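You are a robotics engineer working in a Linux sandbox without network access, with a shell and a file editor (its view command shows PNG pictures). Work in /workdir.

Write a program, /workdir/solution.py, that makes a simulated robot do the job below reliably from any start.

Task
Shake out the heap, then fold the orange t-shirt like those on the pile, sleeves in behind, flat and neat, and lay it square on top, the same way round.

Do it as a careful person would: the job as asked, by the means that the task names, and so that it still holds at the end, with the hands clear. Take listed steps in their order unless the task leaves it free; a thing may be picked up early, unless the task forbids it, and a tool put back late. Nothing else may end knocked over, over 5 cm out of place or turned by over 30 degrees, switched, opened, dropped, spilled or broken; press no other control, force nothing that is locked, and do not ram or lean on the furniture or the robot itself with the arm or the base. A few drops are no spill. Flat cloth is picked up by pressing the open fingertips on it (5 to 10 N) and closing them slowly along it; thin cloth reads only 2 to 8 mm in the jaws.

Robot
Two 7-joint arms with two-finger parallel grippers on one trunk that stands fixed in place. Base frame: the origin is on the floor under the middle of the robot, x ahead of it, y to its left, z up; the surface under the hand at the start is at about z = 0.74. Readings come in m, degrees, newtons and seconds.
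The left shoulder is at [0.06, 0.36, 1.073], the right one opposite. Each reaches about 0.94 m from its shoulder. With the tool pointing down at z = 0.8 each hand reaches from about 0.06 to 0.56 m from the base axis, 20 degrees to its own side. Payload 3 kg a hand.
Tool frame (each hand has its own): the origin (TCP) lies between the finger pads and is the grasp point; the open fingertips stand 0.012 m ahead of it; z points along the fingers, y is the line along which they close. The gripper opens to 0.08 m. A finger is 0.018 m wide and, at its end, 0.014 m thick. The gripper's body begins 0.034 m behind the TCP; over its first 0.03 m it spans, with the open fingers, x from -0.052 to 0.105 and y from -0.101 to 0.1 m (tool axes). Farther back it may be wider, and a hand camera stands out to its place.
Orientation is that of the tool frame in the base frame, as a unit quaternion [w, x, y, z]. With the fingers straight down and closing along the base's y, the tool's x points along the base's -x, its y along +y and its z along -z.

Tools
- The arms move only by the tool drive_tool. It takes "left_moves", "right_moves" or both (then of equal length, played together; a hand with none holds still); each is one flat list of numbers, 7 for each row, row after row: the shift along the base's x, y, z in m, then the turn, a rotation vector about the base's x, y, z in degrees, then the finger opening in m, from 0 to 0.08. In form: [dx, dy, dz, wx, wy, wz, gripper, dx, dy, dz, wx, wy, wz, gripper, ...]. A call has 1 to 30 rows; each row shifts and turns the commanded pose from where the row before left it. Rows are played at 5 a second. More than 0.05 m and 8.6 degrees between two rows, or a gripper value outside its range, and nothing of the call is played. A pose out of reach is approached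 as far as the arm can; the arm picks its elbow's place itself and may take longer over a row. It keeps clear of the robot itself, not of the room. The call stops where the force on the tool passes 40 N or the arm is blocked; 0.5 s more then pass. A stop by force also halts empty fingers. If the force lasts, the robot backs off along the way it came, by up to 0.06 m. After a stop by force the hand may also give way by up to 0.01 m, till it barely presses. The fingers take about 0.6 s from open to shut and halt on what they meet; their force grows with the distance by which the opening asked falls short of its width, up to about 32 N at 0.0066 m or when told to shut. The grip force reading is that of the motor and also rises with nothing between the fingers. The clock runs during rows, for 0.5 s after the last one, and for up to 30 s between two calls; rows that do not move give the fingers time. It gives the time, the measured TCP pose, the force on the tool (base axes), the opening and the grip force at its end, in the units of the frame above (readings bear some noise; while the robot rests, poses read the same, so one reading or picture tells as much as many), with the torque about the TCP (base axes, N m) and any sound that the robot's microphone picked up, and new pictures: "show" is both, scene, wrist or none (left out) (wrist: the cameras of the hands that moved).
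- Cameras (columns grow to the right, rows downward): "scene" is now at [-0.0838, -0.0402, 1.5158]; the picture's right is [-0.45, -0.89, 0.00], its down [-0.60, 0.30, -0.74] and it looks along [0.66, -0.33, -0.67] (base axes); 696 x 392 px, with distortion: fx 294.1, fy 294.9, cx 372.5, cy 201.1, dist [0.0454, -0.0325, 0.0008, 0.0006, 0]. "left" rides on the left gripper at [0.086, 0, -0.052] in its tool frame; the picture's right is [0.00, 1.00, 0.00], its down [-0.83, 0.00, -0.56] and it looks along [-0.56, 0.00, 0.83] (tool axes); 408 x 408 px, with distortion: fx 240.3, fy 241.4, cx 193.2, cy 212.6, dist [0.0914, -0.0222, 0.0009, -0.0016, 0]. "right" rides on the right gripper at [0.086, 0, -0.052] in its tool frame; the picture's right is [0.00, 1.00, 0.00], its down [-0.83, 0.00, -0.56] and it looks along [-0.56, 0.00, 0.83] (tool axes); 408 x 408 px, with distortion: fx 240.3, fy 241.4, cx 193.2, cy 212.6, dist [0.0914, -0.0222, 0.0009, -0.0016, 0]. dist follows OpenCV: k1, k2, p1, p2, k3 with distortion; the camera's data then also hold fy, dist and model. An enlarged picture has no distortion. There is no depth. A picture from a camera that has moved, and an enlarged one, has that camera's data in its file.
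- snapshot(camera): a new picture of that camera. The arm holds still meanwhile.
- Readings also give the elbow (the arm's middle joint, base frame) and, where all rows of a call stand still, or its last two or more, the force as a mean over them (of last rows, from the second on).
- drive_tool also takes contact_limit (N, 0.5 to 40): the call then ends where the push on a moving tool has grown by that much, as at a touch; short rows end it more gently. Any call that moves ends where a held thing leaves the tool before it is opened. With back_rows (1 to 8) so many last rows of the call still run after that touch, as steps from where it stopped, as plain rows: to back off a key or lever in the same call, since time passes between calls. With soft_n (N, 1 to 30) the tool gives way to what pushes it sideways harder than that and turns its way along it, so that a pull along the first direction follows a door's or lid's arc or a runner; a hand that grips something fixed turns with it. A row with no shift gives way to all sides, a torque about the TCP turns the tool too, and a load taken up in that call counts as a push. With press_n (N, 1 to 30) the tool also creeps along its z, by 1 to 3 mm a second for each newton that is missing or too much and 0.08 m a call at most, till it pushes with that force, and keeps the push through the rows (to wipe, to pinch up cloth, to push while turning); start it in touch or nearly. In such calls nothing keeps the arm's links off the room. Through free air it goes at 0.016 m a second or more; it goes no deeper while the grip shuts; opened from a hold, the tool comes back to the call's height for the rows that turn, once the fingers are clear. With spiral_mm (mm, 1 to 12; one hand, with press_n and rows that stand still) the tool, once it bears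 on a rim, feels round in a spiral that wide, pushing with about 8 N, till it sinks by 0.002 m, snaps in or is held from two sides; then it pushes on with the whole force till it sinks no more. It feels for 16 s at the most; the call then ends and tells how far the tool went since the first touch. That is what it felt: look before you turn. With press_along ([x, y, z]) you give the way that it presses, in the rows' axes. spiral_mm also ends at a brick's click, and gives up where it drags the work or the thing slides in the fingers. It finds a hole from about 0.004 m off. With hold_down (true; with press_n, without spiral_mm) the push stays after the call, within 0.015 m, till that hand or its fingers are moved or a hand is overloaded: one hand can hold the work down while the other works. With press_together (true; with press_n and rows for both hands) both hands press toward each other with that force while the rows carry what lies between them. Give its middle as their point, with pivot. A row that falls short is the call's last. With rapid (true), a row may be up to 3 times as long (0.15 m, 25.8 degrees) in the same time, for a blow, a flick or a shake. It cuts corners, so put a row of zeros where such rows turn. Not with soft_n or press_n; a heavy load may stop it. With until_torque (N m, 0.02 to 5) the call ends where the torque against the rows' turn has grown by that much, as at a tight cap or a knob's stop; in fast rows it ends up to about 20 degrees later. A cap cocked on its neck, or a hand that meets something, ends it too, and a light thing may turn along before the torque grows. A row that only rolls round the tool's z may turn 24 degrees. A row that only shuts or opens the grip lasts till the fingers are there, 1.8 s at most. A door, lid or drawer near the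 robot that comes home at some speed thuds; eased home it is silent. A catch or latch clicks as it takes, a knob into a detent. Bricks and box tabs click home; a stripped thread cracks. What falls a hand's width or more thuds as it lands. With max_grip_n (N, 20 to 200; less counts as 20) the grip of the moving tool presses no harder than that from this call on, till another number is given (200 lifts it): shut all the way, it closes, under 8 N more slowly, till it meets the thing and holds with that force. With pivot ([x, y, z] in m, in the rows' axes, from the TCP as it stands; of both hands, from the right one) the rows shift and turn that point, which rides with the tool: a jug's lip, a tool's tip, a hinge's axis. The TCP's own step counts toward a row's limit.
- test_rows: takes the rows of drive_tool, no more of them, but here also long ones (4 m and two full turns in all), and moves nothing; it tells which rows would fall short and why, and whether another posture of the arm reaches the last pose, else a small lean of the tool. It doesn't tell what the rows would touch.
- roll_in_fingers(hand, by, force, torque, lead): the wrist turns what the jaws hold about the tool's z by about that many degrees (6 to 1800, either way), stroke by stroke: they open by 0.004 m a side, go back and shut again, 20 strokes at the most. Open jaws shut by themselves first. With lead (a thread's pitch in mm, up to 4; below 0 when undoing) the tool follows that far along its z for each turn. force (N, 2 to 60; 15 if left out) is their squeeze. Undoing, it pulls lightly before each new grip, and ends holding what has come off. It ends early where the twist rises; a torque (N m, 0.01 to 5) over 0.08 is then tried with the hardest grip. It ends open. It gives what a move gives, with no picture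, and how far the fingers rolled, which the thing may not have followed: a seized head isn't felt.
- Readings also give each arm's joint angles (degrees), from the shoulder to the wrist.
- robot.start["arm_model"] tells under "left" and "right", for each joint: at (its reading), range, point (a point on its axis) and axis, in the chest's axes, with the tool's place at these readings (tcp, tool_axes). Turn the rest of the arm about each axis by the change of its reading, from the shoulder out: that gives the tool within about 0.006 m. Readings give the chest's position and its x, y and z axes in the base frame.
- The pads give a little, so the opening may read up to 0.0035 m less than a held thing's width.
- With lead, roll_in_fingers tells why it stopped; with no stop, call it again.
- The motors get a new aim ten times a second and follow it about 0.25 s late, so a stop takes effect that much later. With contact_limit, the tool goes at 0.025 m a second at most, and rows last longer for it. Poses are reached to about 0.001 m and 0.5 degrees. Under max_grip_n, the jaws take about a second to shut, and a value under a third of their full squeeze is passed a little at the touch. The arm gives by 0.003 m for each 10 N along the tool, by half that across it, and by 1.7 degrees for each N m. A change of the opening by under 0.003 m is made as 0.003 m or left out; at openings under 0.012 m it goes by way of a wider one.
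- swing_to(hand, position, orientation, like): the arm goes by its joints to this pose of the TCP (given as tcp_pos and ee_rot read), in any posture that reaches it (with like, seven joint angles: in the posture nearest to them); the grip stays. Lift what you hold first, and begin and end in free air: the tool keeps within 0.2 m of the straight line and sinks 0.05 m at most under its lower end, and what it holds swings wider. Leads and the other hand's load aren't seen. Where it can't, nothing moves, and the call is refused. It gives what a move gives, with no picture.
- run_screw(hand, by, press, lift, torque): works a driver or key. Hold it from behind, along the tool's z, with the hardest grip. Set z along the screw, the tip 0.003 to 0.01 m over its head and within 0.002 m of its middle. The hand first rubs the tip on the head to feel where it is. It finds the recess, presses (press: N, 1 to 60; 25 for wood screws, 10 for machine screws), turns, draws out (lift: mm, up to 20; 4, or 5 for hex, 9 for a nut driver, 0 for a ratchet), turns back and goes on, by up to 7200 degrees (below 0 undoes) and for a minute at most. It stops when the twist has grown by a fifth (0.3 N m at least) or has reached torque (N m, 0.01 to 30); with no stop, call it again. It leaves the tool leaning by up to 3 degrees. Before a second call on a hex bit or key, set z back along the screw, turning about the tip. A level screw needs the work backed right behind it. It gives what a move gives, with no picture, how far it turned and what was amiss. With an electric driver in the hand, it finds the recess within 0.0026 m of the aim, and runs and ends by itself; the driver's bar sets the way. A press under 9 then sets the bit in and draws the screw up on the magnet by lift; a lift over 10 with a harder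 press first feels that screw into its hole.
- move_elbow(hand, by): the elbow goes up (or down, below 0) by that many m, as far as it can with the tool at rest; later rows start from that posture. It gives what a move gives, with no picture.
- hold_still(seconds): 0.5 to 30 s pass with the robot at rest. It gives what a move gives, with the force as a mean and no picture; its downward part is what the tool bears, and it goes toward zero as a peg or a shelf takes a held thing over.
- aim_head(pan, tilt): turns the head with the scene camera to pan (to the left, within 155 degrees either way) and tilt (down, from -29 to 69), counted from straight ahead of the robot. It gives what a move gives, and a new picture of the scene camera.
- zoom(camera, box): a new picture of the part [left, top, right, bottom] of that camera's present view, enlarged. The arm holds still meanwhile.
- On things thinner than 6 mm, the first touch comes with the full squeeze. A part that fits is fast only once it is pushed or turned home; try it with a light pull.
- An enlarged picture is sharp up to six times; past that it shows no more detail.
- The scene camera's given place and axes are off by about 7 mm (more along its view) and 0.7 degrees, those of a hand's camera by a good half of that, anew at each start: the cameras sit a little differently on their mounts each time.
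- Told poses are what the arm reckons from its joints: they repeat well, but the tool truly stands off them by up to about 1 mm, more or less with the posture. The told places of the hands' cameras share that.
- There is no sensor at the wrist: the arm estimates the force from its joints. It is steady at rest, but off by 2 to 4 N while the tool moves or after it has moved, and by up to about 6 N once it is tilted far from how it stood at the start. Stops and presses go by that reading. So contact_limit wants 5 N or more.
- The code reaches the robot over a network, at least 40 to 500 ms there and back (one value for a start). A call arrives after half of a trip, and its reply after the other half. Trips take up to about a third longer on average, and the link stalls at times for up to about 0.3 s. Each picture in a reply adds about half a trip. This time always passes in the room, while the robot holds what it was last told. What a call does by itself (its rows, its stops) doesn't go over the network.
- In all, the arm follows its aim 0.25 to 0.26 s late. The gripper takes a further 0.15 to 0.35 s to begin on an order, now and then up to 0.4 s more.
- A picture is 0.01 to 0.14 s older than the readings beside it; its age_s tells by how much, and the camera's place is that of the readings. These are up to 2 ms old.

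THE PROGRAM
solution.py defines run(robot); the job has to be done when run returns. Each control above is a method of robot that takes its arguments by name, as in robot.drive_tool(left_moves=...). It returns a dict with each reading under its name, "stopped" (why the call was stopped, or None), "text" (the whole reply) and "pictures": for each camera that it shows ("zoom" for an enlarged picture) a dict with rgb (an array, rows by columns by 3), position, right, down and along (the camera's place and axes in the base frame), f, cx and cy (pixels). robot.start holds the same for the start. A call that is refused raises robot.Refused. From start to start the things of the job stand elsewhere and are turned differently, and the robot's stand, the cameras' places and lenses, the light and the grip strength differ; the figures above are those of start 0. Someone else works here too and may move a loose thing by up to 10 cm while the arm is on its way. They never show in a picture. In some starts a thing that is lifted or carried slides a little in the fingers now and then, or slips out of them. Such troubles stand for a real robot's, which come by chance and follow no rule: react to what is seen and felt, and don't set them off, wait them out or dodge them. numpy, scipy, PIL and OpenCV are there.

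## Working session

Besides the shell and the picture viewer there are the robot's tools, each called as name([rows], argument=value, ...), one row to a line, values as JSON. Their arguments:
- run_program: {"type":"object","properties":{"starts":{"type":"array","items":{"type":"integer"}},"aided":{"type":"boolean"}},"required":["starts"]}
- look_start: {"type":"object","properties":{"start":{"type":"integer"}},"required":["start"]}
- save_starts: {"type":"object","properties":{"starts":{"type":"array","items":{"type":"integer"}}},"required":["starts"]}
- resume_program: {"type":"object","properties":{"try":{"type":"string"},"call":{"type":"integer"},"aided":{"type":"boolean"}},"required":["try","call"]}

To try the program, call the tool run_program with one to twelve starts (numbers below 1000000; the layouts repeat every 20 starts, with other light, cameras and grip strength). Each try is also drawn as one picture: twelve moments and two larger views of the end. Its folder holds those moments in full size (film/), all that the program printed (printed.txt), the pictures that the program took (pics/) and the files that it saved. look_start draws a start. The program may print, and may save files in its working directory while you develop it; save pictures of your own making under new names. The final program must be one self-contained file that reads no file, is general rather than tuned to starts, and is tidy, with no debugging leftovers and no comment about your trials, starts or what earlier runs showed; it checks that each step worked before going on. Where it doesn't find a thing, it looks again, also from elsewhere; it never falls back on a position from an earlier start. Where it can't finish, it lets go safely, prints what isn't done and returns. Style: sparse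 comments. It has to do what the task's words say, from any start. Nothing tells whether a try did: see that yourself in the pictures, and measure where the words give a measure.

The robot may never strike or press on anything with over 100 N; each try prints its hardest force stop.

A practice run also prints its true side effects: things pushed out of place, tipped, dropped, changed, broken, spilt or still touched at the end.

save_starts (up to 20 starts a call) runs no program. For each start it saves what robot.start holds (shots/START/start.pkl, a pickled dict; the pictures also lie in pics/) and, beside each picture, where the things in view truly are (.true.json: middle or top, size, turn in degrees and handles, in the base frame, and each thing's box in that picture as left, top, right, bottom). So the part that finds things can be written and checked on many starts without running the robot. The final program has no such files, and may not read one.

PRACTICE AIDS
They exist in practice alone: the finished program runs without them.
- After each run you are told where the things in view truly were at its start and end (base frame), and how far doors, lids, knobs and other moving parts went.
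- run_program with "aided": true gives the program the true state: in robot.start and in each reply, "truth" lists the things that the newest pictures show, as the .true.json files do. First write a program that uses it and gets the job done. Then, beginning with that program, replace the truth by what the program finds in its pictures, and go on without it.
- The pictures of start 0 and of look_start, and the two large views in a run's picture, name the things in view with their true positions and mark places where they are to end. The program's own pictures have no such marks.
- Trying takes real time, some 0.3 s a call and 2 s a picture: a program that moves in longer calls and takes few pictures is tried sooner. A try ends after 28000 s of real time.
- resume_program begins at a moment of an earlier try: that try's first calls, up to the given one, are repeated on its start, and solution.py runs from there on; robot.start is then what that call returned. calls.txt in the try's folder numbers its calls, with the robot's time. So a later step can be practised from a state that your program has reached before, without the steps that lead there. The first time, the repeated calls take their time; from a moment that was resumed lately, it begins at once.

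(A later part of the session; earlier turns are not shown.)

View /tmp/a.png

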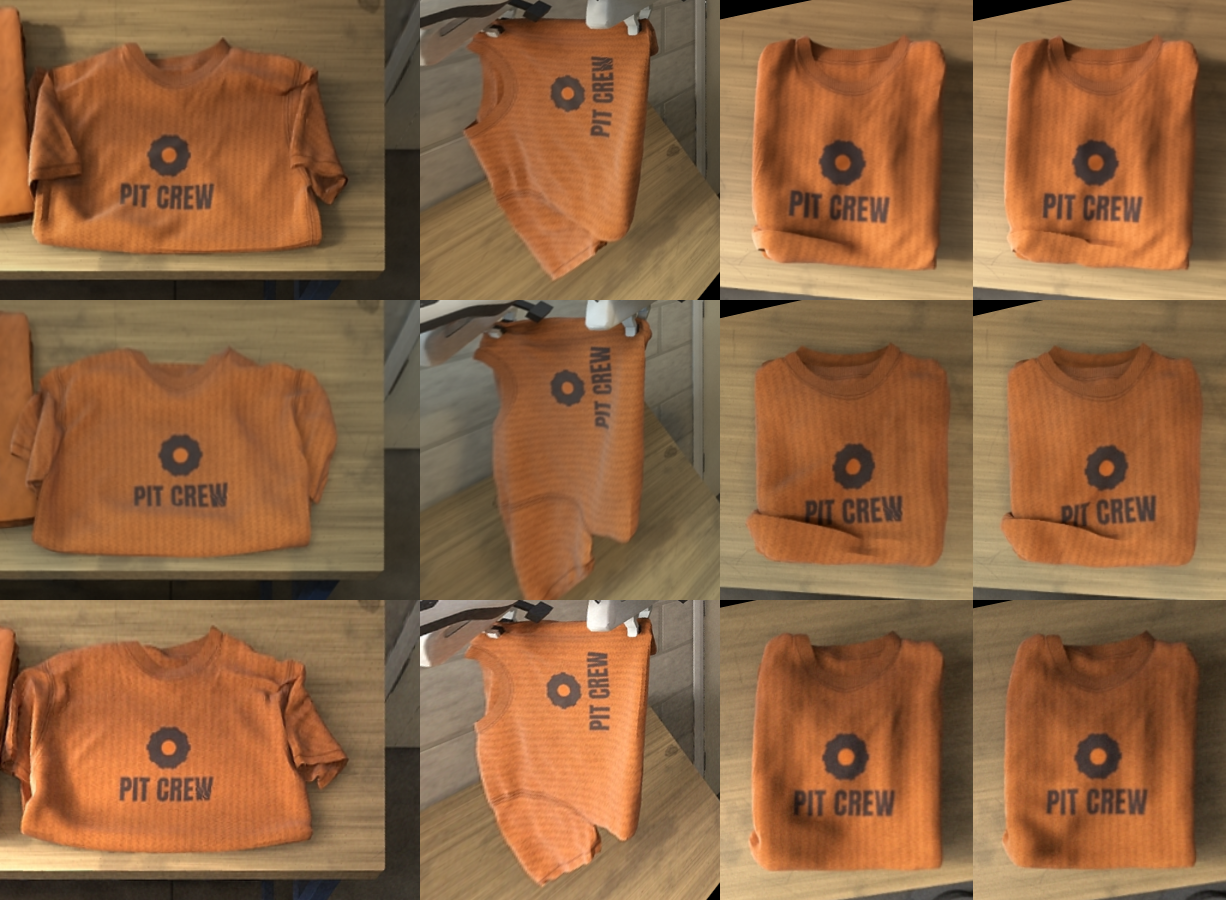

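View /tmp/b.png

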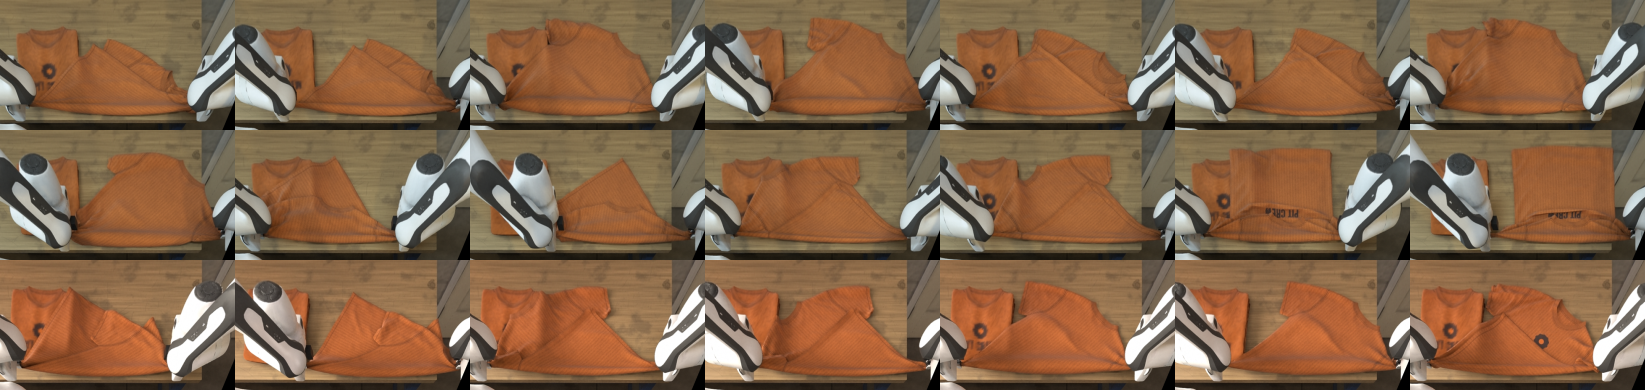

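```bash
cd /workdir; ls; ls dev; wc -l dev/*.py; cat dev/mk.sh; cat dev/lib.py
```

```text
__pycache__
dev
pics
runs
shots
solution.py
start0
brief.py
chain.py
col.py
devtools.py
e1.py
e2.py
e2a.py
e3.py
e4.py
e4head.py
e5.py
e6.py
e7.py
e8.py
e9.py
fake.py
fakerun.py
geo.py
hull.py
job3.py
job5.py
job6.py
job7.py
job8.py
job9.py
lib.py
lib_old.py
meas.py
mk.sh
mkresume.py
r.py
relief.py
sheet.py
shirt.py
stack.py
top.py
    10 dev/brief.py
    44 dev/chain.py
    16 dev/col.py
    39 dev/devtools.py
    90 dev/e1.py
   159 dev/e2.py
   186 dev/e2a.py
   357 dev/e3.py
    74 dev/e4.py
    17 dev/e4head.py
    15 dev/e5.py
    30 dev/e6.py
    23 dev/e7.py
    47 dev/e8.py
    28 dev/e9.py
    13 dev/fake.py
    45 dev/fakerun.py
    28 dev/geo.py
    32 dev/hull.py
   340 dev/job3.py
   294 dev/job5.py
   372 dev/job6.py
   409 dev/job7.py
   432 dev/job8.py
   458 dev/job9.py
   371 dev/lib.py
   360 dev/lib_old.py
     9 dev/meas.py
    22 dev/mkresume.py
    17 dev/r.py
    32 dev/relief.py
    15 dev/sheet.py
   118 dev/shirt.py
    65 dev/stack.py
    16 dev/top.py
  4583 total
#!/bin/bash
cd /workdir; cat dev/lib.py dev/shirt.py dev/stack.py dev/devtools.py "$@" > solution.py; python3 -m py_compile solution.py
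import re

import numpy as np
import cv2
from scipy.ndimage import map_coordinates
from scipy.optimize import least_squares
from scipy.spatial.transform import Rotation as Rot

HANDS = ('left', 'right')
SIDE = {'left': 1, 'right': -1}
OTHER = {'left': 'right', 'right': 'left'}
OPEN = 0.08
TIP = 0.012
UP = np.array([0.0, 0.0, 1.0])
DOWNWARD = Rot.from_euler('y', 180, degrees=True)


class Retry(Exception):
    """A step did not work out."""


def vec(*a):
    return np.array(a, float)


def at(xy, z):
    return vec(xy[0], xy[1], z)


def norm(v):
    return float(np.linalg.norm(v))


def unit(v):
    return np.asarray(v, float) / max(norm(v), 1e-9)


def heading(v):
    return float(np.degrees(np.arctan2(v[1], v[0])))


def toward(angle):
    return vec(np.cos(np.radians(angle)), np.sin(np.radians(angle)))


def wrap(a):
    return (a + 180) % 360 - 180


# ---------------------------------------------------------------- pictures

def project(pic, points):
    d = np.asarray(points, float) - pic['position']
    z = np.maximum(d @ pic['along'], 1e-3)
    x, y = d @ pic['right'] / z, d @ pic['down'] / z
    k = pic.get('dist')
    if k is not None:
        r2 = np.minimum(x * x + y * y, 2.5)
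        g = 1 + k[0] * r2 + k[1] * r2 * r2
        x, y = (x * g + 2 * k[2] * x * y + k[3] * (r2 + 2 * x * x),
                y * g + k[2] * (r2 + 2 * y * y) + 2 * k[3] * x * y)
    return np.stack([pic['cx'] + pic['f'] * x, pic['cy'] + pic.get('fy', pic['f']) * y], -1)


def axes(pic):
    return np.stack([pic['right'], pic['down'], pic['along']], 1)


def remounted(pic, error):
    """The picture with its camera shifted and turned on its mount."""
    old = axes(pic)
    new = old @ Rot.from_rotvec(error[3:]).as_matrix()
    return dict(pic, position=pic['position'] + old @ error[:3], right=new[:, 0], down=new[:, 1], along=new[:, 2])


def onto_level(eye, points, z):
    """Slides points along their lines of sight to the height z."""
    d = np.asarray(points, float) - eye
    return eye + d * ((z - eye[2]) / d[..., 2:])


class Sheet:
    """A plane sampled as an image."""

    def __init__(self, origin, rows, cols, size, res):
        self.origin, self.rows, self.cols, self.res = origin, rows, cols, res
        self.shape = (int(size[0] / res), int(size[1] / res))
        r, c = np.indices(self.shape)
        self.grid = self.point(np.stack([c, r], -1))

    def point(self, px):
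        px = np.asarray(px, float)
        return self.origin + self.res * (px[..., :1] * self.cols + px[..., 1:] * self.rows)

    def pixel(self, p):
        d = np.asarray(p, float) - self.origin
        return np.stack([d @ self.cols, d @ self.rows], -1) / self.res

    def paint(self, pic):
        uv = project(pic, self.grid).astype(np.float32)
        h, w = pic['rgb'].shape[:2]
        seen = (uv[..., 0] >= 0) & (uv[..., 0] <= w - 1) & (uv[..., 1] >= 0) & (uv[..., 1] <= h - 1)
        return cv2.remap(pic['rgb'], uv[..., 0], uv[..., 1], cv2.INTER_LINEAR), seen


def table_sheet(z):
    return Sheet(vec(1.1, 0.7, z), vec(-1, 0, 0), vec(0, -1, 0), (0.9, 1.3), 0.002)


def redness(rgb):
    im = cv2.GaussianBlur(rgb.astype(np.float32), (0, 0), 0.8)
    return np.log((im[..., 0] + 4) / (im[..., 1] + 4))


def yellowness(rgb):
    im = cv2.GaussianBlur(rgb.astype(np.float32), (0, 0), 1.2)
    return np.log((im[..., 0] + 4) / (im[..., 2] + 4))


def disc(r):
    return cv2.getStructuringElement(cv2.MORPH_ELLIPSE, (2 * r + 1, 2 * r + 1))


def grow(mask, r):
    return cv2.dilate(mask.astype(np.uint8), disc(r)) > 0


def shrink(mask, r):
    return cv2.erode(mask.astype(np.uint8), disc(r)) > 0


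def burnt_rim(im):
    """The rim of cloth so brightly lit that only its blue tells it from the table."""
    blue = cv2.GaussianBlur(im[..., 2].astype(np.float32), (0, 0), 0.8)
    low, high = cv2.erode(blue, disc(6)), cv2.dilate(blue, disc(6))
    return (im[..., 0] > 235) & (yellowness(im) > 0.5) & (low < 0.7 * high) & (blue < 0.35 * low + 0.65 * high)


def blobs(mask, least):
    _, labels, stats, _ = cv2.connectedComponentsWithStats(mask.astype(np.uint8))
    return [labels == i for i in np.argsort(-stats[1:, 4]) + 1 if stats[i, 4] >= least]


def fill(mask):
    outlines, _ = cv2.findContours(mask.astype(np.uint8), cv2.RETR_EXTERNAL, cv2.CHAIN_APPROX_NONE)
    return cv2.drawContours(np.zeros(mask.shape, np.uint8), outlines, -1, 1, -1) > 0


def outline(mask):
    outlines, _ = cv2.findContours(mask.astype(np.uint8), cv2.RETR_EXTERNAL, cv2.CHAIN_APPROX_NONE)
    return max(outlines, key=len)[:, 0].astype(float)


def wood_grain(sheet, pic):
    """The fine pattern of the bare table top, and where it is seen."""
    im, seen = sheet.paint(pic)
    red, yellow = redness(im), yellowness(im)
    tinted = seen & (yellow > 0.25)
    level = np.percentile(red[tinted], 35) if tinted.any() else 0.0
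    bare = shrink(tinted & (red < level + 0.15), 4)
    grey = np.log(im.astype(np.float32).sum(-1) + 10)
    return cv2.GaussianBlur(grey, (0, 0), 1.2) - cv2.GaussianBlur(grey, (0, 0), 6), bare


def grain_matches(sheet, one, two, half=20, reach=20):
    """Pairs of points on the sheet that show the same spot of the table in two views."""
    (a, bare_a), (b, bare_b) = one, two
    pairs, m = [], half + reach
    for r in range(m, sheet.shape[0] - m, 16):
        for c in range(m, sheet.shape[1] - m, 16):
            window = np.s_[r - half:r + half + 1, c - half:c + half + 1]
            if not (bare_a[window].all() and bare_b[window].mean() > 0.9):
                continue
            score = cv2.matchTemplate(b[r - m:r + m + 1, c - m:c + m + 1], a[window], cv2.TM_CCOEFF_NORMED)
            _, best, _, (x, y) = cv2.minMaxLoc(score)
            if best < 0.6 or not (0 < x < 2 * reach and 0 < y < 2 * reach):
                continue
            (l, _, rr), (u, _, d) = score[y, x - 1:x + 2], score[y - 1:y + 2, x]
            dx = 0.5 * (l - rr) / min(l + rr - 2 * best, -1e-6)
            dy = 0.5 * (u - d) / min(u + d - 2 * best, -1e-6)
            pairs.append([(c, r), (c + x + dx - reach, r + y + dy - reach)])
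    return sheet.point(np.array(pairs).reshape(-1, 2, 2))


def calibrate(head, views, z):
    """Mount errors of the cameras and the table's height, from the grain that they all see."""
    names = ('scene',) + HANDS
    errors = {n: np.zeros(6) for n in names}
    sigma = np.concatenate([[0.006] * 3, [0.01] * 3] + [[0.003] * 3, [0.006] * 3] * 2 + [[0.001]])
    prior = z
    for _ in range(2):
        sheet = table_sheet(z)
        shown = remounted(head, errors['scene'])
        grain = wood_grain(sheet, shown)
        rays = []
        for name, pic in views:
            fixed = remounted(pic, errors[name])
            pairs = grain_matches(sheet, wood_grain(sheet, fixed), grain)
            if len(pairs):
                rays.append((name, pic, (pairs[:, 0] - fixed['position']) @ axes(fixed),
                             (pairs[:, 1] - shown['position']) @ axes(shown)))

        def unpack(x):
            x = x * sigma
            return {n: x[6 * i:6 * i + 6] for i, n in enumerate(names)}, prior + x[-1]

        def hit(pic, error, dirs, level):
            pic = remounted(pic, error)
            return onto_level(pic['position'], pic['position'] + dirs @ axes(pic).T, level)[:, :2]

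        def misfit(x):
            e, level = unpack(x)
            gaps = [(hit(pic, e[n], own, level) - hit(head, e['scene'], heads, level)).ravel() / 0.001
                    for n, pic, own, heads in rays]
            return np.concatenate([0.5 * x] + gaps)

        fit = least_squares(misfit, np.zeros(19), loss='soft_l1')
        errors, z = unpack(fit.x)
    log('calibration', [len(r[2]) for r in rays], np.median(abs(fit.fun[19:])).round(2), round(z, 4), {n: e.round(4).tolist() for n, e in errors.items()})  # dev
    return errors, z


# ------------------------------------------------------------------- arms

def steps(a, b):
    return {h: (b[h][0] - a[h][0], (b[h][1] * a[h][1].inv()).as_rotvec(degrees=True)) for h in a}


def effort(moves, shift, turn):
    return max(max(norm(d) / shift, norm(w) / turn) for d, w in moves.values())


class Body:
    """Moves the hands through waypoints and takes corrected pictures."""

    def __init__(self, robot):
        self.robot = robot
        self.state = dict(robot.start)
        self.grip = {h: OPEN if self.state[h + '_opening'] > 0.03 else 0.0 for h in HANDS}
        chest = np.array(self.state.get('chest position', (0, 0, 1.073)), float)
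        self.shoulder = {h: chest + vec(0.06, 0.36 * SIDE[h], 0) for h in HANDS}
        self.errors = {n: np.zeros(6) for n in ('scene',) + HANDS}
        self.view = None
        self.gaze = None

    def pos(self, h):
        return np.array(self.state[h + '_tcp_pos'], float)

    def rot(self, h):
        w, x, y, z = self.state[h + '_ee_rot']
        return Rot.from_quat([x, y, z, w])

    def bearing(self, h, p):
        return heading(p[:2] - self.shoulder[h][:2])

    def spin_near(self, h, p, spin, period=360):
        """The equivalent turn of the hand that lies best within the wrist's range."""
        middle = self.bearing(h, p) - SIDE[h] * (45 if period == 360 else 20)
        return middle + (spin - middle + period / 2) % period - period / 2

    def spin(self, h):
        x, y, z, w = (self.rot(h) * DOWNWARD.inv()).as_quat()
        return self.spin_near(h, self.pos(h), np.degrees(2 * np.arctan2(z, w)))

    def lean(self, h, p):
        """How far the fingers must point away from the shoulder for the wrist to reach p."""
        d = p - self.shoulder[h]
        a = np.radians(np.arange(0, 80.0, 0.25))
        span = np.hypot(norm(d[:2]) - 0.207 * np.sin(a) - 0.0885 * np.cos(a), d[2] + 0.207 * np.cos(a) - 0.0885 * np.sin(a))
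        easy = np.nonzero(span <= np.interp(d[2], [-0.22, 0.0, 0.3, 0.5], [0.705, 0.67, 0.665, 0.675]))[0]
        return float(np.degrees(a[easy[0] if len(easy) else np.argmin(span)]))

    def attitude(self, h, p, spin, tilt):
        """Fingers down, turned by spin; tilt is a level vector in degrees toward which they point."""
        out = toward(self.bearing(h, p))
        lean = self.lean(h, p)
        if lean > 0:
            tilt = tilt + out * max(0.0, lean - tilt @ out)
        return Rot.from_rotvec([tilt[1], -tilt[0], 0], degrees=True) * Rot.from_euler('z', spin, degrees=True) * DOWNWARD

    def course(self, paths, step):
        """Poses a row apart; paths: hand -> list of dicts with any of p, spin, tilt and grip."""
        now = {h: dict(p=self.pos(h), spin=self.spin(h), tilt=None, grip=self.grip[h]) for h in paths}
        for h, state in now.items():
            z = self.rot(h).as_matrix()[:, 2]
            tilt = unit(z[:2]) * np.degrees(np.arccos(np.clip(-z[2], -1, 1)))
            rest = tilt - toward(self.bearing(h, state['p'])) * self.lean(h, state['p'])
            state['tilt'] = tilt if norm(rest) > 3 else np.zeros(2)
        course = []
        for i in range(max(len(p) for p in paths.values())):
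            goal = {h: {**now[h], **(paths[h][i] if i < len(paths[h]) else {})} for h in paths}

            def poses(t):
                mixed = {h: [now[h][k] + (goal[h][k] - now[h][k]) * t for k in ('p', 'spin', 'tilt')] for h in paths}
                return {h: (m[0], self.attitude(h, *m), goal[h]['grip']) for h, m in mixed.items()}

            ts = np.linspace(0, 1, 13)
            fine = [poses(t) for t in ts]
            spent = np.cumsum([0] + [effort(steps(a, b), step, 8.0) + 1e-6 for a, b in zip(fine, fine[1:])])
            count = max(1, int(np.ceil(spent[-1] - 0.01)))
            course += [poses(t) for t in np.interp(np.linspace(0, spent[-1], count + 1)[1:], spent, ts)]
            now = goal
        return course

    def take(self, reply):
        self.state.update(reply)
        return reply

    def play(self, rows, **options):
        """Returns how many of the rows were played."""
        reply = self.take(self.robot.drive_tool(**{h + '_moves': [float(v) for row in r for v in row] for h, r in rows.items()}, **options))
        for h, r in rows.items():
            self.grip[h] = r[-1][6]
        if reply['stopped']:  # dev
            log('  stopped:', reply['stopped'][:90])  # dev
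        row = re.search(r'row (\d+)', reply['stopped'] or '')
        return int(row.group(1)) - 1 if row else len(r)

    def move(self, paths, step=0.047, **options):
        """True when the hands got there."""
        course, halts = self.course(paths, step), 0
        goal = course[-1]
        while course:
            last, rows, source = {h: (self.pos(h), self.rot(h)) for h in paths}, {h: [] for h in paths}, []
            for i, pose in enumerate(course):
                moves = steps(last, pose)
                parts = max(1, int(np.ceil(effort(moves, 0.0499, 8.55))))
                for h, (d, w) in moves.items():
                    rows[h] += [[*d / parts, *w / parts, pose[h][2]]] * parts
                source += [i] * parts
                last = pose
            played = self.play({h: r[:30] for h, r in rows.items()}, **options)
            course = course[source[played]:] if played < len(source) else []
            if self.state['stopped']:
                halts += 1
                if halts > 3 or 'left the tool' not in self.state['stopped']:
                    break
        missed = [h for h in paths if norm(goal[h][0] - self.pos(h)) > 0.012]
        for h in missed:  # dev
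            log('  short', h, goal[h][0].round(3), self.pos(h), self.state[h + '_joint angles'])  # dev
        return not missed

    def swing(self, h, p, spin, tilt=np.zeros(2)):
        """Takes a free hand to p with the elbow up."""
        x, y, z, w = self.attitude(h, p, spin, tilt).as_quat()
        bearing = self.bearing(h, p)
        like = [-SIDE[h] * bearing, 10, 0, 110, 0, 60, -SIDE[h] * (bearing - spin)]
        try:
            self.take(self.robot.swing_to(hand=h, position=[float(v) for v in p], orientation=[w, x, y, z], like=like))
        except self.robot.Refused as e:
            log('  refused', e)  # dev
            self.move({h: [dict(p=p, spin=spin, tilt=tilt)]})

    def holds(self, h, least=0.0008):
        return self.grip[h] == 0 and self.state[h + '_opening'] > least

    def snap(self, camera):
        return remounted(self.robot.snapshot(camera=camera)['pictures'][camera], self.errors[camera])

    def aim(self, pan, tilt):
        if self.gaze != (pan, tilt):
            self.gaze = (pan, tilt)
            self.view = self.take(self.robot.aim_head(pan=pan, tilt=tilt))['pictures']['scene']

    def zoom(self, points):
        """An enlarged head picture that takes in the points."""
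        uv = project(self.view, points)
        size = vec(*self.view['rgb'].shape[1::-1])
        low, high = np.clip(uv.min(0), 0, size - 20), np.clip(uv.max(0), 20, size)
        reply = self.robot.zoom(camera='scene', box=[int(v) for v in (*low, *high)])
        return remounted(reply['pictures']['zoom'], self.errors['scene'])
```

```bash
cd /workdir; cat dev/job9.py
```

```text
# -------------------------------------------------------------------- job

LEVEL = np.zeros(2)
ONE_LAYER, TWO_LAYERS, FOUR_LAYERS = 0.0008, 0.0019, 0.0053
TRAIL = toward(-48)
SHOULDER = vec(0.195, 0.076)
HALF = 0.378


class Job:
    def __init__(self, robot):
        self.b = Body(robot)
        self.z = 0.74
        self.pile = None
        self.on_pile = False
        self.trailed = False

    # looking

    def look_table(self, pan=0):
        self.b.aim(pan, 45)
        return self.b.zoom([vec(x, y, self.z) for x in (0.3, 1.0) for y in (-0.48, 0.6)])

    def survey(self):
        b = self.b
        views = [(h, b.robot.start['pictures'][h]) for h in HANDS]
        for stops in ({'left': (0.52, 0.2, -75), 'right': (0.72, -0.3, 100)}, {'left': (0.6, 0.62, -90), 'right': (0.55, -0.2, 60)}):
            b.move({h: [dict(p=vec(x, y, self.z + 0.3), spin=s)] for h, (x, y, s) in stops.items()})
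            views += [(h, b.snap(h)) for h in HANDS]
        b.move({h: [dict(p=self.berth(h), spin=0.0)] for h in HANDS})
        head = self.look_table()
        b.errors, self.z = calibrate(head, views, self.z)
        head = remounted(head, b.errors['scene'])
        dump('survey', dict(head=head, z=self.z, truth=b.state.get('truth')))  # dev
        self.sheet = table_sheet(self.z)
        self.xy = self.sheet.grid[..., :2]
        im, seen = self.sheet.paint(head)
        self.edges = vec(*table_edges(self.sheet, im))
        self.top = (self.xy > self.edges + 0.02).all(-1) & (self.xy[..., 0] < 1.0)
        self.wood = np.median(redness(im)[seen & self.top & (im[..., 0] < 245)])
        return self.locate_pile(head) or any(self.locate_pile(self.look_table(pan)) for pan in (20, 40, -20))

    def orange(self, im, seen):
        return ((redness(im) > self.wood + 0.18) | burnt_rim(im)) & seen

    def locate_pile(self, pic):
        sheet = table_sheet(self.z + PILE_TOP)
        for mask in blobs(fill(self.orange(*sheet.paint(pic))), 15000):
            frame = find_pile(sheet, mask)
            if frame is not None and frame.origin[1] > 0.15:
                log('pile', frame.origin.round(4), round(frame.angle, 2))  # dev
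                self.pile = frame
                flat = self.sheet.pixel(onto_level(pic['position'], sheet.point(outline(mask)), self.z))
                self.pile_mask = grow(cv2.fillPoly(np.zeros(mask.shape, np.uint8), [np.int32(flat.round())], 1), 4)
                self.pile_y = min(frame.point(-FOLDED[0] / 2, v)[1] for v in (-0.18, 0.18))
                self.spot = vec(self.edges[0] + 0.12, self.pile_y - 0.18)
                return True
        return False

    def shirt(self, name):
        """The shirt beside the pile, and its print."""
        for pan in (0, -25, 25):
            pic = self.look_table(pan)
            im, seen = self.sheet.paint(pic)
            found = blobs(fill(self.orange(im, seen) & ~self.pile_mask), 1000)
            save(name, im)  # dev
            note(self.b, name)  # dev
            dump(name, dict(pic=pic, wood=self.wood, z=self.z, pile=self.pile_mask))  # dev
            if found:
                return found[0], ink(im, found[0])
        raise Retry('the shirt is not in sight')

    def edge_at(self, mask, y, end):
        """x of the near (end = min) or far (max) edge of the shirt on the line y."""
        lines = [self.xy[mask & (abs(self.xy[..., 1] - y - d) < 0.002)][:, 0] for d in (-0.02, -0.01, 0, 0.01, 0.02)]
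        if not all(len(line) for line in lines):
            raise Retry('the shirt does not lie where it was laid')
        return float(np.median([end(line) for line in lines]))

    def corner(self, h, mask, score):
        """A place and turn for pinching the part of the mask that scores highest within the hand's reach."""
        xy = self.xy[mask & self.top]
        reach = np.linalg.norm(xy - self.b.shoulder[h][:2], axis=1)
        xy = xy[(reach > 0.36) & (reach < 0.83)]
        if len(xy) < 200:
            raise Retry('the shirt is out of reach')
        tip = xy[np.argmax(score(xy))]
        d = np.linalg.norm(xy - tip, axis=1)
        p, spin = xy[d < 0.03].mean(0), heading(xy[d < 0.06].mean(0) - tip)
        return p, self.b.bearing(h, p) if self.b.lean(h, at(p, self.z)) > 3 else self.b.spin_near(h, p, spin, 180)

    # handling

    def berth(self, h):
        return vec(0.45, SIDE[h] * 0.58, self.z + 0.3)

    def pinch(self, targets, width=0.05, above=0.008, force=7, least=ONE_LAYER, tilts=None):
        """Presses the open fingertips on the cloth and closes them; returns the hands that caught too little."""
        b = self.b
        there = b.move({h: [dict(p=at(p, self.z + above + np.clip(b.pos(h)[2] - self.z, 0.06, 0.13)), spin=spin, tilt=(tilts or {}).get(h, LEVEL), grip=width),
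                            dict(p=at(p, self.z + TIP + above))] for h, (p, spin) in targets.items()})
        if not there and max(norm(b.pos(h)[:2] - p) for h, (p, _) in targets.items()) > 0.012:
            raise Retry('a hand did not get to the cloth')
        closing = [width, *np.linspace(width, 0, 6)]
        for _ in range(3):
            if closing:
                closing = closing[b.play({h: [[0] * 6 + [w] for w in closing] for h in targets}, press_n=force):]
        note(b, 'pinched')  # dev
        missed = [h for h in targets if not b.holds(h, least)]
        b.move({h: [dict(grip=width), {}, dict(p=b.pos(h) + 0.04 * UP)] if h in missed else [dict(p=b.pos(h) + 0.012 * UP)] for h in targets})
        return missed

    def take(self, targets, **how):
        if self.pinch(targets, **how):
            raise Retry('the pinch caught nothing')

    def let_go(self, hands, opening=0.05):
        b = self.b
        b.move({h: [dict(grip=opening), {}, dict(p=b.pos(h) + 0.07 * UP)] for h in hands}, step=0.025)

    def check_hold(self, hands, least=ONE_LAYER):
        if not all(self.b.holds(h, least) for h in hands):
            raise Retry('the shirt slipped in the fingers')

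    def carry(self, *stops, step=0.047):
        there = self.b.move({h: [s[h] for s in stops] for h in stops[0]}, step=step)
        self.check_hold(stops[0])
        if not there:
            raise Retry('an arm was stopped on its way')

    def lifted(self, hands, height):
        return {h: dict(p=at(self.b.pos(h), max(self.b.pos(h)[2], self.z + height))) for h in hands}

    def shake(self, hands, size=0.09):
        rows = [[0, 0, dz, 0, 0, 0, 0] for dz in [-size, size] * 2] + [[0] * 7] * 2
        self.b.play({h: rows for h in hands}, rapid=True)
        self.check_hold(hands)

    def settle(self):
        self.b.take(self.b.robot.hold_still(seconds=1.0))

    def pair(self, x, y, height):
        """The hands side by side, the shirt spanned between them."""
        return {h: dict(p=vec(x, y + SIDE[h] * self.span / 2, self.z + height), spin=-SIDE[h] * 90.0, tilt=LEVEL) for h in HANDS}

    def abreast(self, middle, angle, height, tilts=(0, 0), lead=0.0):
        """The left hand beyond the right one in the direction angle, each tilted toward the left."""
        side = toward(angle + 90)
        return {h: dict(p=at(middle + SIDE[h] * self.span / 2 * toward(angle) + (h == 'left') * lead * side, self.z + height), spin=angle, tilt=tilt * side)
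                for h, tilt in zip(HANDS, tilts)}

    # shaking out

    def take_heap(self):
        b = self.b
        mask, dark = self.shirt('heap')
        frame, middle = find_print(self.sheet, dark), self.xy[mask].mean(0)
        b.swing('right', at(np.clip(middle, (0.5, -0.4), (0.7, 0.0)) - (0.05, 0), self.z + 0.36), 0.0, vec(-12, 0))
        im, seen = self.sheet.paint(b.snap('right'))
        red = redness(im)
        bare = seen & self.top & ~grow(mask | self.pile_mask, 15)
        close = fill(seen & (red > np.median(red[bare]) + 0.18)) & self.top & ~self.pile_mask if bare.any() else mask & seen
        if (close & mask).sum() < 0.6 * max(close.sum(), 1000):
            raise Retry('the shirt has moved')
        foot = blobs(mask & (close | ~seen), 1)[0]
        middle = self.xy[foot].mean(0)
        if self.trailed:
            target = self.corner('right', foot, lambda xy: -xy @ TRAIL)
        elif frame is not None and foot.sum() * self.sheet.res ** 2 > 0.08:
            target = self.corner('right', foot, lambda xy: frame.local(xy) @ (1, -0.5))
        else:
            target = self.corner('right', foot, lambda xy: np.linalg.norm(xy - middle, axis=1))
        save('wrist', im, [self.sheet.pixel(at(target[0], self.z))])  # dev
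        self.take({'right': target})
        self.trailed = False

    def dangle(self, h):
        """Shakes the shirt from one hand; returns how far it hangs down."""
        b = self.b
        midway = at((b.pos(h)[:2] + self.spot) / 2, max(b.pos(h)[2], self.z + 0.45))
        self.carry({h: dict(p=midway, spin=-SIDE[h] * 45.0, tilt=LEVEL)}, {h: dict(p=at(self.spot, self.z + 0.86))})
        self.shake([h])
        b.aim(0, 28)
        self.settle()
        sheet = Sheet(at(self.spot + (0, 0.08), self.z + 0.86), -UP, vec(0, -1, 0), (0.86, 0.2), 0.002)
        im, seen = sheet.paint(b.snap('scene'))
        save('dangle', im)  # dev
        found = blobs(self.orange(im, seen), 1000)
        length = max(np.nonzero(part)[0].max() for part in found) * sheet.res if found else 0.8
        log('hangs', round(length, 3))  # dev
        return length

    def take_tail(self):
        """Trails the shirt from the right hand and takes its lowest end with the left; returns the span between them."""
        if self.dangle('right') < 0.68:
            raise Retry('the shirt is not held by an end')
        hand, height = self.spot + 0.33 * TRAIL, 0.57
        for _ in range(2):
            self.carry({'right': dict(p=at(hand, self.z + height))}, step=0.035)
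            tail = self.shirt('tail')[0] & ((self.xy - hand) @ TRAIL < -0.15) & (self.xy[..., 0] < hand[0])
            if (tail & self.top).sum() > 300:
                p, spin = self.corner('left', tail, lambda xy: np.linalg.norm(xy - hand, axis=1))
                self.take({'left': (p, spin)})
                return np.hypot(height, norm(p - hand))
            hand, height = hand + 0.06 * TRAIL, height - 0.1
        raise Retry('no end of the shirt lies on the table')

    def spread(self, span, x=0.6, y=-0.06, height=0.64):
        """Shakes the shirt between both hands and parts them until its upper edge is nearly straight."""
        b = self.b
        self.span = span
        self.carry(self.lifted(HANDS, 0.25), self.pair(x, y, height))
        b.aim(0, 28)
        sheet = Sheet(vec(x, y + 0.5, self.z + height + 0.06), -UP, vec(0, -1, 0), (0.7, 1.0), 0.002)
        for k in range(4):
            if k == 1:
                self.shake(HANDS)
            cloth = self.orange(*sheet.paint(b.zoom(sheet.point([[40, 0], [460, 0], [40, 350], [460, 350]]))))
            w = int(self.span * 0.3 / sheet.res)
            sag = np.argmax(cloth[:, 250 - w:250 + w], 0).max() * sheet.res - 0.06
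            log('span', round(self.span, 3), 'sag', round(sag, 3))  # dev
            if k and (sag < 0.03 or k == 3 or self.span >= 0.8):
                break
            if sag >= 0.03:
                self.span = min(0.8, np.hypot(self.span, 2.25 * sag) + 0.004)
                self.carry(self.pair(x, y, height), step=0.015)

    def lay(self, y):
        """Drags the hanging shirt onto the table, toward the robot."""
        x = self.edges[0] + 0.03
        if self.b.pos('left')[2] < self.z + 0.3:
            self.carry(self.pair(0.55, y, 0.53))
        self.carry(self.pair(x + 0.4, y, 0.53))
        self.carry(self.pair(x + 0.4, y, 0.45), self.pair(x, y, 0.075), step=0.035)
        return self.shirt('diagonal')

    def open_collar(self, mask, dark):
        """The shirt's frame if it lies face up with its collar to the far right, else None."""
        frame, _, misfit = find_collar(self.sheet, mask)
        if frame is None:
            return None
        badge = np.linalg.norm(frame.local(self.xy[dark]) - (0, BADGE_V), axis=1) < 0.06
        log('collar', frame.origin.round(3), round(frame.angle), round(misfit, 4), 'badge', badge.sum())  # dev
        return frame if misfit < 0.0035 and abs(wrap(frame.angle - 135)) < 25 and badge.sum() > 250 else None

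    def shake_out(self):
        """Leaves the shirt spread face up; the farthest end is taken in turn until it lies so."""
        b = self.b
        self.take_heap()
        for _ in range(5):
            self.spread(self.take_tail())
            frame = self.open_collar(*self.lay(self.pile_y + 0.23 - self.span / 2))
            if frame is not None:
                beyond = norm(frame.point(-SHOULDER[0], SHOULDER[1]) - b.shoulder['left'][:2]) - 0.785
                if beyond > 0.005:
                    self.carry({h: dict(p=b.pos(h) + min(beyond, 0.04) * vec(-1, 0.4, 0)) for h in HANDS}, step=0.02)
                self.let_go(HANDS, 0.06)
                return
            mask, _ = self.lay(self.edges[1] - 0.06 + self.span / 2)
            self.let_go(['right'])
            self.take({'right': self.corner('right', mask, lambda xy: xy[:, 0])})
            self.let_go(['left'])
            b.swing('left', self.berth('left'), 0.0)
        raise Retry('the shirt did not come open')

    # folding

    def take_shoulders(self):
        b = self.b
        b.swing('right', vec(0.42, -0.55, self.z + 0.2), 0.0)
        frame, wider, misfit = find_collar(self.sheet, self.shirt('shoulder')[0])
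        if misfit > 0.004:
            raise Retry('the shoulders do not lie flat')
        log('collar', frame.origin.round(3), round(frame.angle), round(wider, 4), round(misfit, 4))  # dev

        def shoulder(h, inward=0.0):
            return frame.point(-SIDE[h] * (SHOULDER[0] + min(wider, 0.01)), SHOULDER[1] + inward), frame.angle % 360 - 180 - SIDE[h] * 90

        p, spin = shoulder('left')
        b.swing('left', at(p + (-0.03, 0.05), self.z + 0.12), spin)
        missed = HANDS
        for inward, force, least in ((0.0, 7, TWO_LAYERS), (0.004, 9, TWO_LAYERS), (0.008, 10, TWO_LAYERS), (0.008, 10, ONE_LAYER)):
            missed = self.pinch({h: shoulder(h, inward) for h in missed}, 0.036 + inward, force=force, least=least)
            if not missed:
                return
        raise Retry('the pinch did not catch the shoulders')

    def lay_hem(self, y):
        """Drags the lower half onto the table, face down; returns the hem's x."""
        drop, goal, shift = LENGTH - SHOULDER[1], self.edges[0] + 0.338, -0.018
        for attempt in range(3):
            self.carry(self.lifted(HANDS, 0.2), self.pair(0.58, y, drop + 0.13))
            self.shake(HANDS)
            self.carry(self.pair(0.785, y, drop + 0.07))
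            x = goal + shift
            self.carry(self.pair(x - 0.085, y, drop - 0.035), self.pair(x - 0.18, y, drop - 0.08), self.pair(goal - 0.34, y, 0.29), step=0.03)
            mask, _ = self.shirt('hem')
            hem = self.edge_at(mask, y - FOLD_U, max)
            skew = self.edge_at(mask, y + 0.1, max) - hem
            log('hem', round(hem, 3), 'skew', round(skew, 3))  # dev
            if -0.016 < hem - goal < 0.022 and abs(skew) < 0.028:
                return hem
            shift += np.clip(goal - hem, -0.04, 0.04)
        raise Retry('the hem did not come to lie straight')

    def halve(self):
        """Lays the upper half, face up, on the lower one; returns the middle line's y and the hem's x."""
        b = self.b
        self.span = 2 * SHOULDER[0]
        y = float(np.clip(self.pile_y - 0.235, -0.035, 0.01))
        hem, high = self.lay_hem(y), 0.125
        end = hem - LENGTH + HALF + np.sqrt((HALF - SHOULDER[1] - 0.018) ** 2 - (high - 0.027) ** 2) - 0.008
        self.carry(self.pair(end - 0.1, y, 0.2), self.pair(end, y, high), step=0.03)
        for _ in range(3):
            short = HALF - (LENGTH - 0.002 - hem + self.edge_at(self.shirt('halving')[0], y - FOLD_U, min))
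            log('short', round(short, 3))  # dev
            if short < 0.005:
                break
            end += min(0.04, 1.8 * short)
            self.carry(self.pair(end, y, high), step=0.02)
        self.carry(self.pair(end, y, 0.03), self.pair(end + 0.02, y, 0.028), step=0.02)
        b.move({h: [dict(grip=0.035), {}, dict(p=b.pos(h) + vec(0.02, 0, 0.07))] for h in HANDS}, step=0.025)
        b.swing('left', vec(0.5, 0.55, self.z + 0.25), 0.0)
        b.swing('right', vec(0.4, -0.5, self.z + 0.14), 0.0)
        return y, hem

    def take_crest(self, y, hem):
        """Takes all layers at both ends of the line where the right side is to fold."""
        mask, dark = self.shirt('halved')
        frame, fold = find_print(self.sheet, dark), self.edge_at(mask, y - FOLD_U, min)
        if frame is None:
            raise Retry('the print does not show after halving')
        badge, turn = frame.point(0, BADGE_V), wrap(frame.angle - 180)
        half, skew = badge[0] + BADGE_V - fold, self.edge_at(mask, y + 0.08, min) - fold
        log('halved: fold', round(fold, 3), 'half', round(half, 3), 'by hem', round(0.683 - hem + fold, 3), 'skew', round(skew, 3), 'badge', round(badge[1] - y, 3), 'turn', round(turn, 1))  # dev
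        if abs(half - HALF) > 0.025 or abs(skew) > 0.025 or abs(badge[1] - y) > 0.03 or abs(turn) > 10:
            raise Retry('the halves do not lie square')
        slope = np.radians(turn - 2.5) / 2

        def crest(x):
            return vec(x, (y + badge[1] - 0.008) / 2 - FOLD_U + 0.002 + slope * (x - badge[0])), 0.0

        places = {'left': min(fold + HALF - 0.06, hem - 0.022), 'right': fold + 0.022}
        missed = HANDS
        for inward in (0.0, 0.008, 0.016):
            missed = self.pinch({h: crest(places[h] - SIDE[h] * inward) for h in missed}, 0.075, 0.014, 9, FOUR_LAYERS, {'right': vec(10, 0)})
            if not missed:
                return
        raise Retry('the pinch did not catch all layers')

    def hang(self):
        """Hangs the halved shirt taut by the crest, so that the right side falls behind, and finds the pile again."""
        b = self.b
        left, right = b.pos('left')[:2], b.pos('right')[:2]
        middle, self.span = (left + right) / 2, norm(left - right)
        self.carry(self.abreast(middle + (0, 0.03), 0.0, 0.15), self.abreast(middle + (0.04, 0.08), 0.0, 0.42, (-15, 15)), self.abreast(vec(0.6, -0.08), 40.0, 0.58))
        self.span += 0.016
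        self.carry(self.abreast(vec(0.6, -0.08), 40.0, 0.58))
        self.shake(HANDS, 0.07)
        self.check_hold(['left'], FOUR_LAYERS - 0.0008)
        self.locate_pile(self.look_table())
        b.aim(0, 30)  # dev
        sheet = Sheet(at(vec(0.6, -0.08) + 0.3 * toward(40), self.z + 0.63), -UP, at(-toward(40), 0), (0.6, 0.6), 0.0015)  # dev
        save('face', sheet.paint(b.zoom(sheet.point([[0, 0], [400, 0], [0, 400], [400, 400]])))[0])  # dev
        note(b, 'face')  # dev

    def drape(self):
        """Lays the left side on the pile, the front over it, and the right side under the front."""
        b, pile = self.b, self.pile

        def over(u, v, height, *more):
            return self.abreast(pile.point(u, v - 0.159 + self.span / 2), pile.angle, PILE_TOP + height, *more)

        turn = next(u for u in np.arange(0.17, -0.3, -0.005) if norm(over(u, 0.025, 0.27)['right']['p'] - b.shoulder['right']) < 0.925)
        lead = min(0.04, 0.17 - turn)
        self.carry(over(-0.23, 0.02, 0.57, (-25, 25)), over(-0.125, 0.04, 0.525, (-25, 35)))
        self.settle()
        self.on_pile = True
        self.carry(over(-0.035, 0.04, 0.455, (-25, 40)), over(min(0.075, turn), 0.025, 0.345, (-25, 55)),
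                   over(turn, 0.025, 0.28, (-25, 65), lead), over(turn, 0.025, 0.235, (-25, 65), lead), step=0.025)
        self.carry(over(0.0, 0.012, 0.16, (-15, 45)), over(-0.12, 0.0, 0.035, (15, 30)), step=0.025)
        note(b, 'placed')  # dev
        away = at(-pile.basis[0], 0)
        b.move({h: [dict(grip=0.035), {}, dict(p=b.pos(h) + 0.05 * away + 0.005 * UP), dict(p=b.pos(h) + 0.07 * away + 0.08 * UP)] for h in HANDS}, step=0.025)
        b.swing('right', self.berth('right'), 0.0)

    def overhead(self, u, v):
        """A picture down on the pile from the left hand."""
        b, pile = self.b, self.pile
        b.swing('left', at(pile.point(u - 0.06, v), self.z + 0.41), pile.angle - 90, 22 * pile.basis[0])
        return b.snap('left')

    def pat(self, spots):
        b = self.b
        above = [at(self.pile.point(*s), self.z + 0.14) for s in spots]
        b.swing('left', above[0], 0.0)
        for p in above:
            b.move({'left': [dict(p=p, grip=0.03), dict(p=p - 0.053 * UP)]})
            b.play({'left': [[0] * 6 + [0.03]] * 9}, press_n=15)
            b.move({'left': [dict(p=p)]}, step=0.025)

    def flatten(self):
        """Presses down what stands up and returns what is amiss with the fold."""
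        for left in (2, 1, 0):
            pics = [self.overhead(u, v) for u, v in ((-0.11, 0), (0, -0.12), (0.12, 0), (0, 0.1))]
            stack = Stack(self.pile, self.z + PILE_TOP, pics)
            report(self, pics, stack)  # dev
            bumps = stack.bumps()
            if stack.misplaced() or not bumps or not left:
                break
            self.pat(bumps)
        self.b.swing('left', vec(0.35, 0.8, self.z + 0.3), 0.0)
        return stack.misplaced() or stack.uneven()

    # recovery

    def set_down(self):
        """Trails whatever is held over the free part of the table and clears the hands."""
        b = self.b
        held = [h for h in HANDS if b.holds(h)][-1:]
        for h in ('right', 'left'):
            if h not in held:
                b.move({h: [dict(grip=OPEN), {}, self.lifted([h], 0.2)[h]]})
                b.swing(h, self.berth(h), 0.0)
        for h in held:
            self.carry(self.lifted([h], 0.3))
            height = max(self.dangle(h), 0.3) + 0.05
            self.on_pile = False
            corner = self.spot + 0.31 * TRAIL
            b.move({h: [dict(p=at(self.spot, self.z + min(height, 0.86)))]})
            self.settle()
            b.move({h: [dict(p=at(corner, self.z + height - 0.28)), dict(p=at(corner + (height - 0.34) * vec(-0.3, -0.1), self.z + 0.06))]}, step=0.035)
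            self.let_go([h], OPEN)
            b.swing(h, self.berth(h), 0.0)
            self.trailed = True

    def start_over(self):
        self.set_down()
        for u, v in ((0.08, 0.12), (0.04, 0.05), (0.0, -0.05)):
            if self.on_pile:
                p = self.pile.point(u, v)
                self.b.swing('left', at(p, self.z + 0.2), self.pile.angle - 90)
                self.pinch({'left': (p, self.pile.angle - 90)}, 0.06, PILE_TOP + 0.025)
                self.set_down()
        self.on_pile = False
        self.locate_pile(self.look_table())

    def fold(self):
        self.shake_out()
        self.take_shoulders()
        self.take_crest(*self.halve())
        self.hang()
        self.drape()
        fault = self.flatten()
        if fault:
            raise Retry(fault)
```

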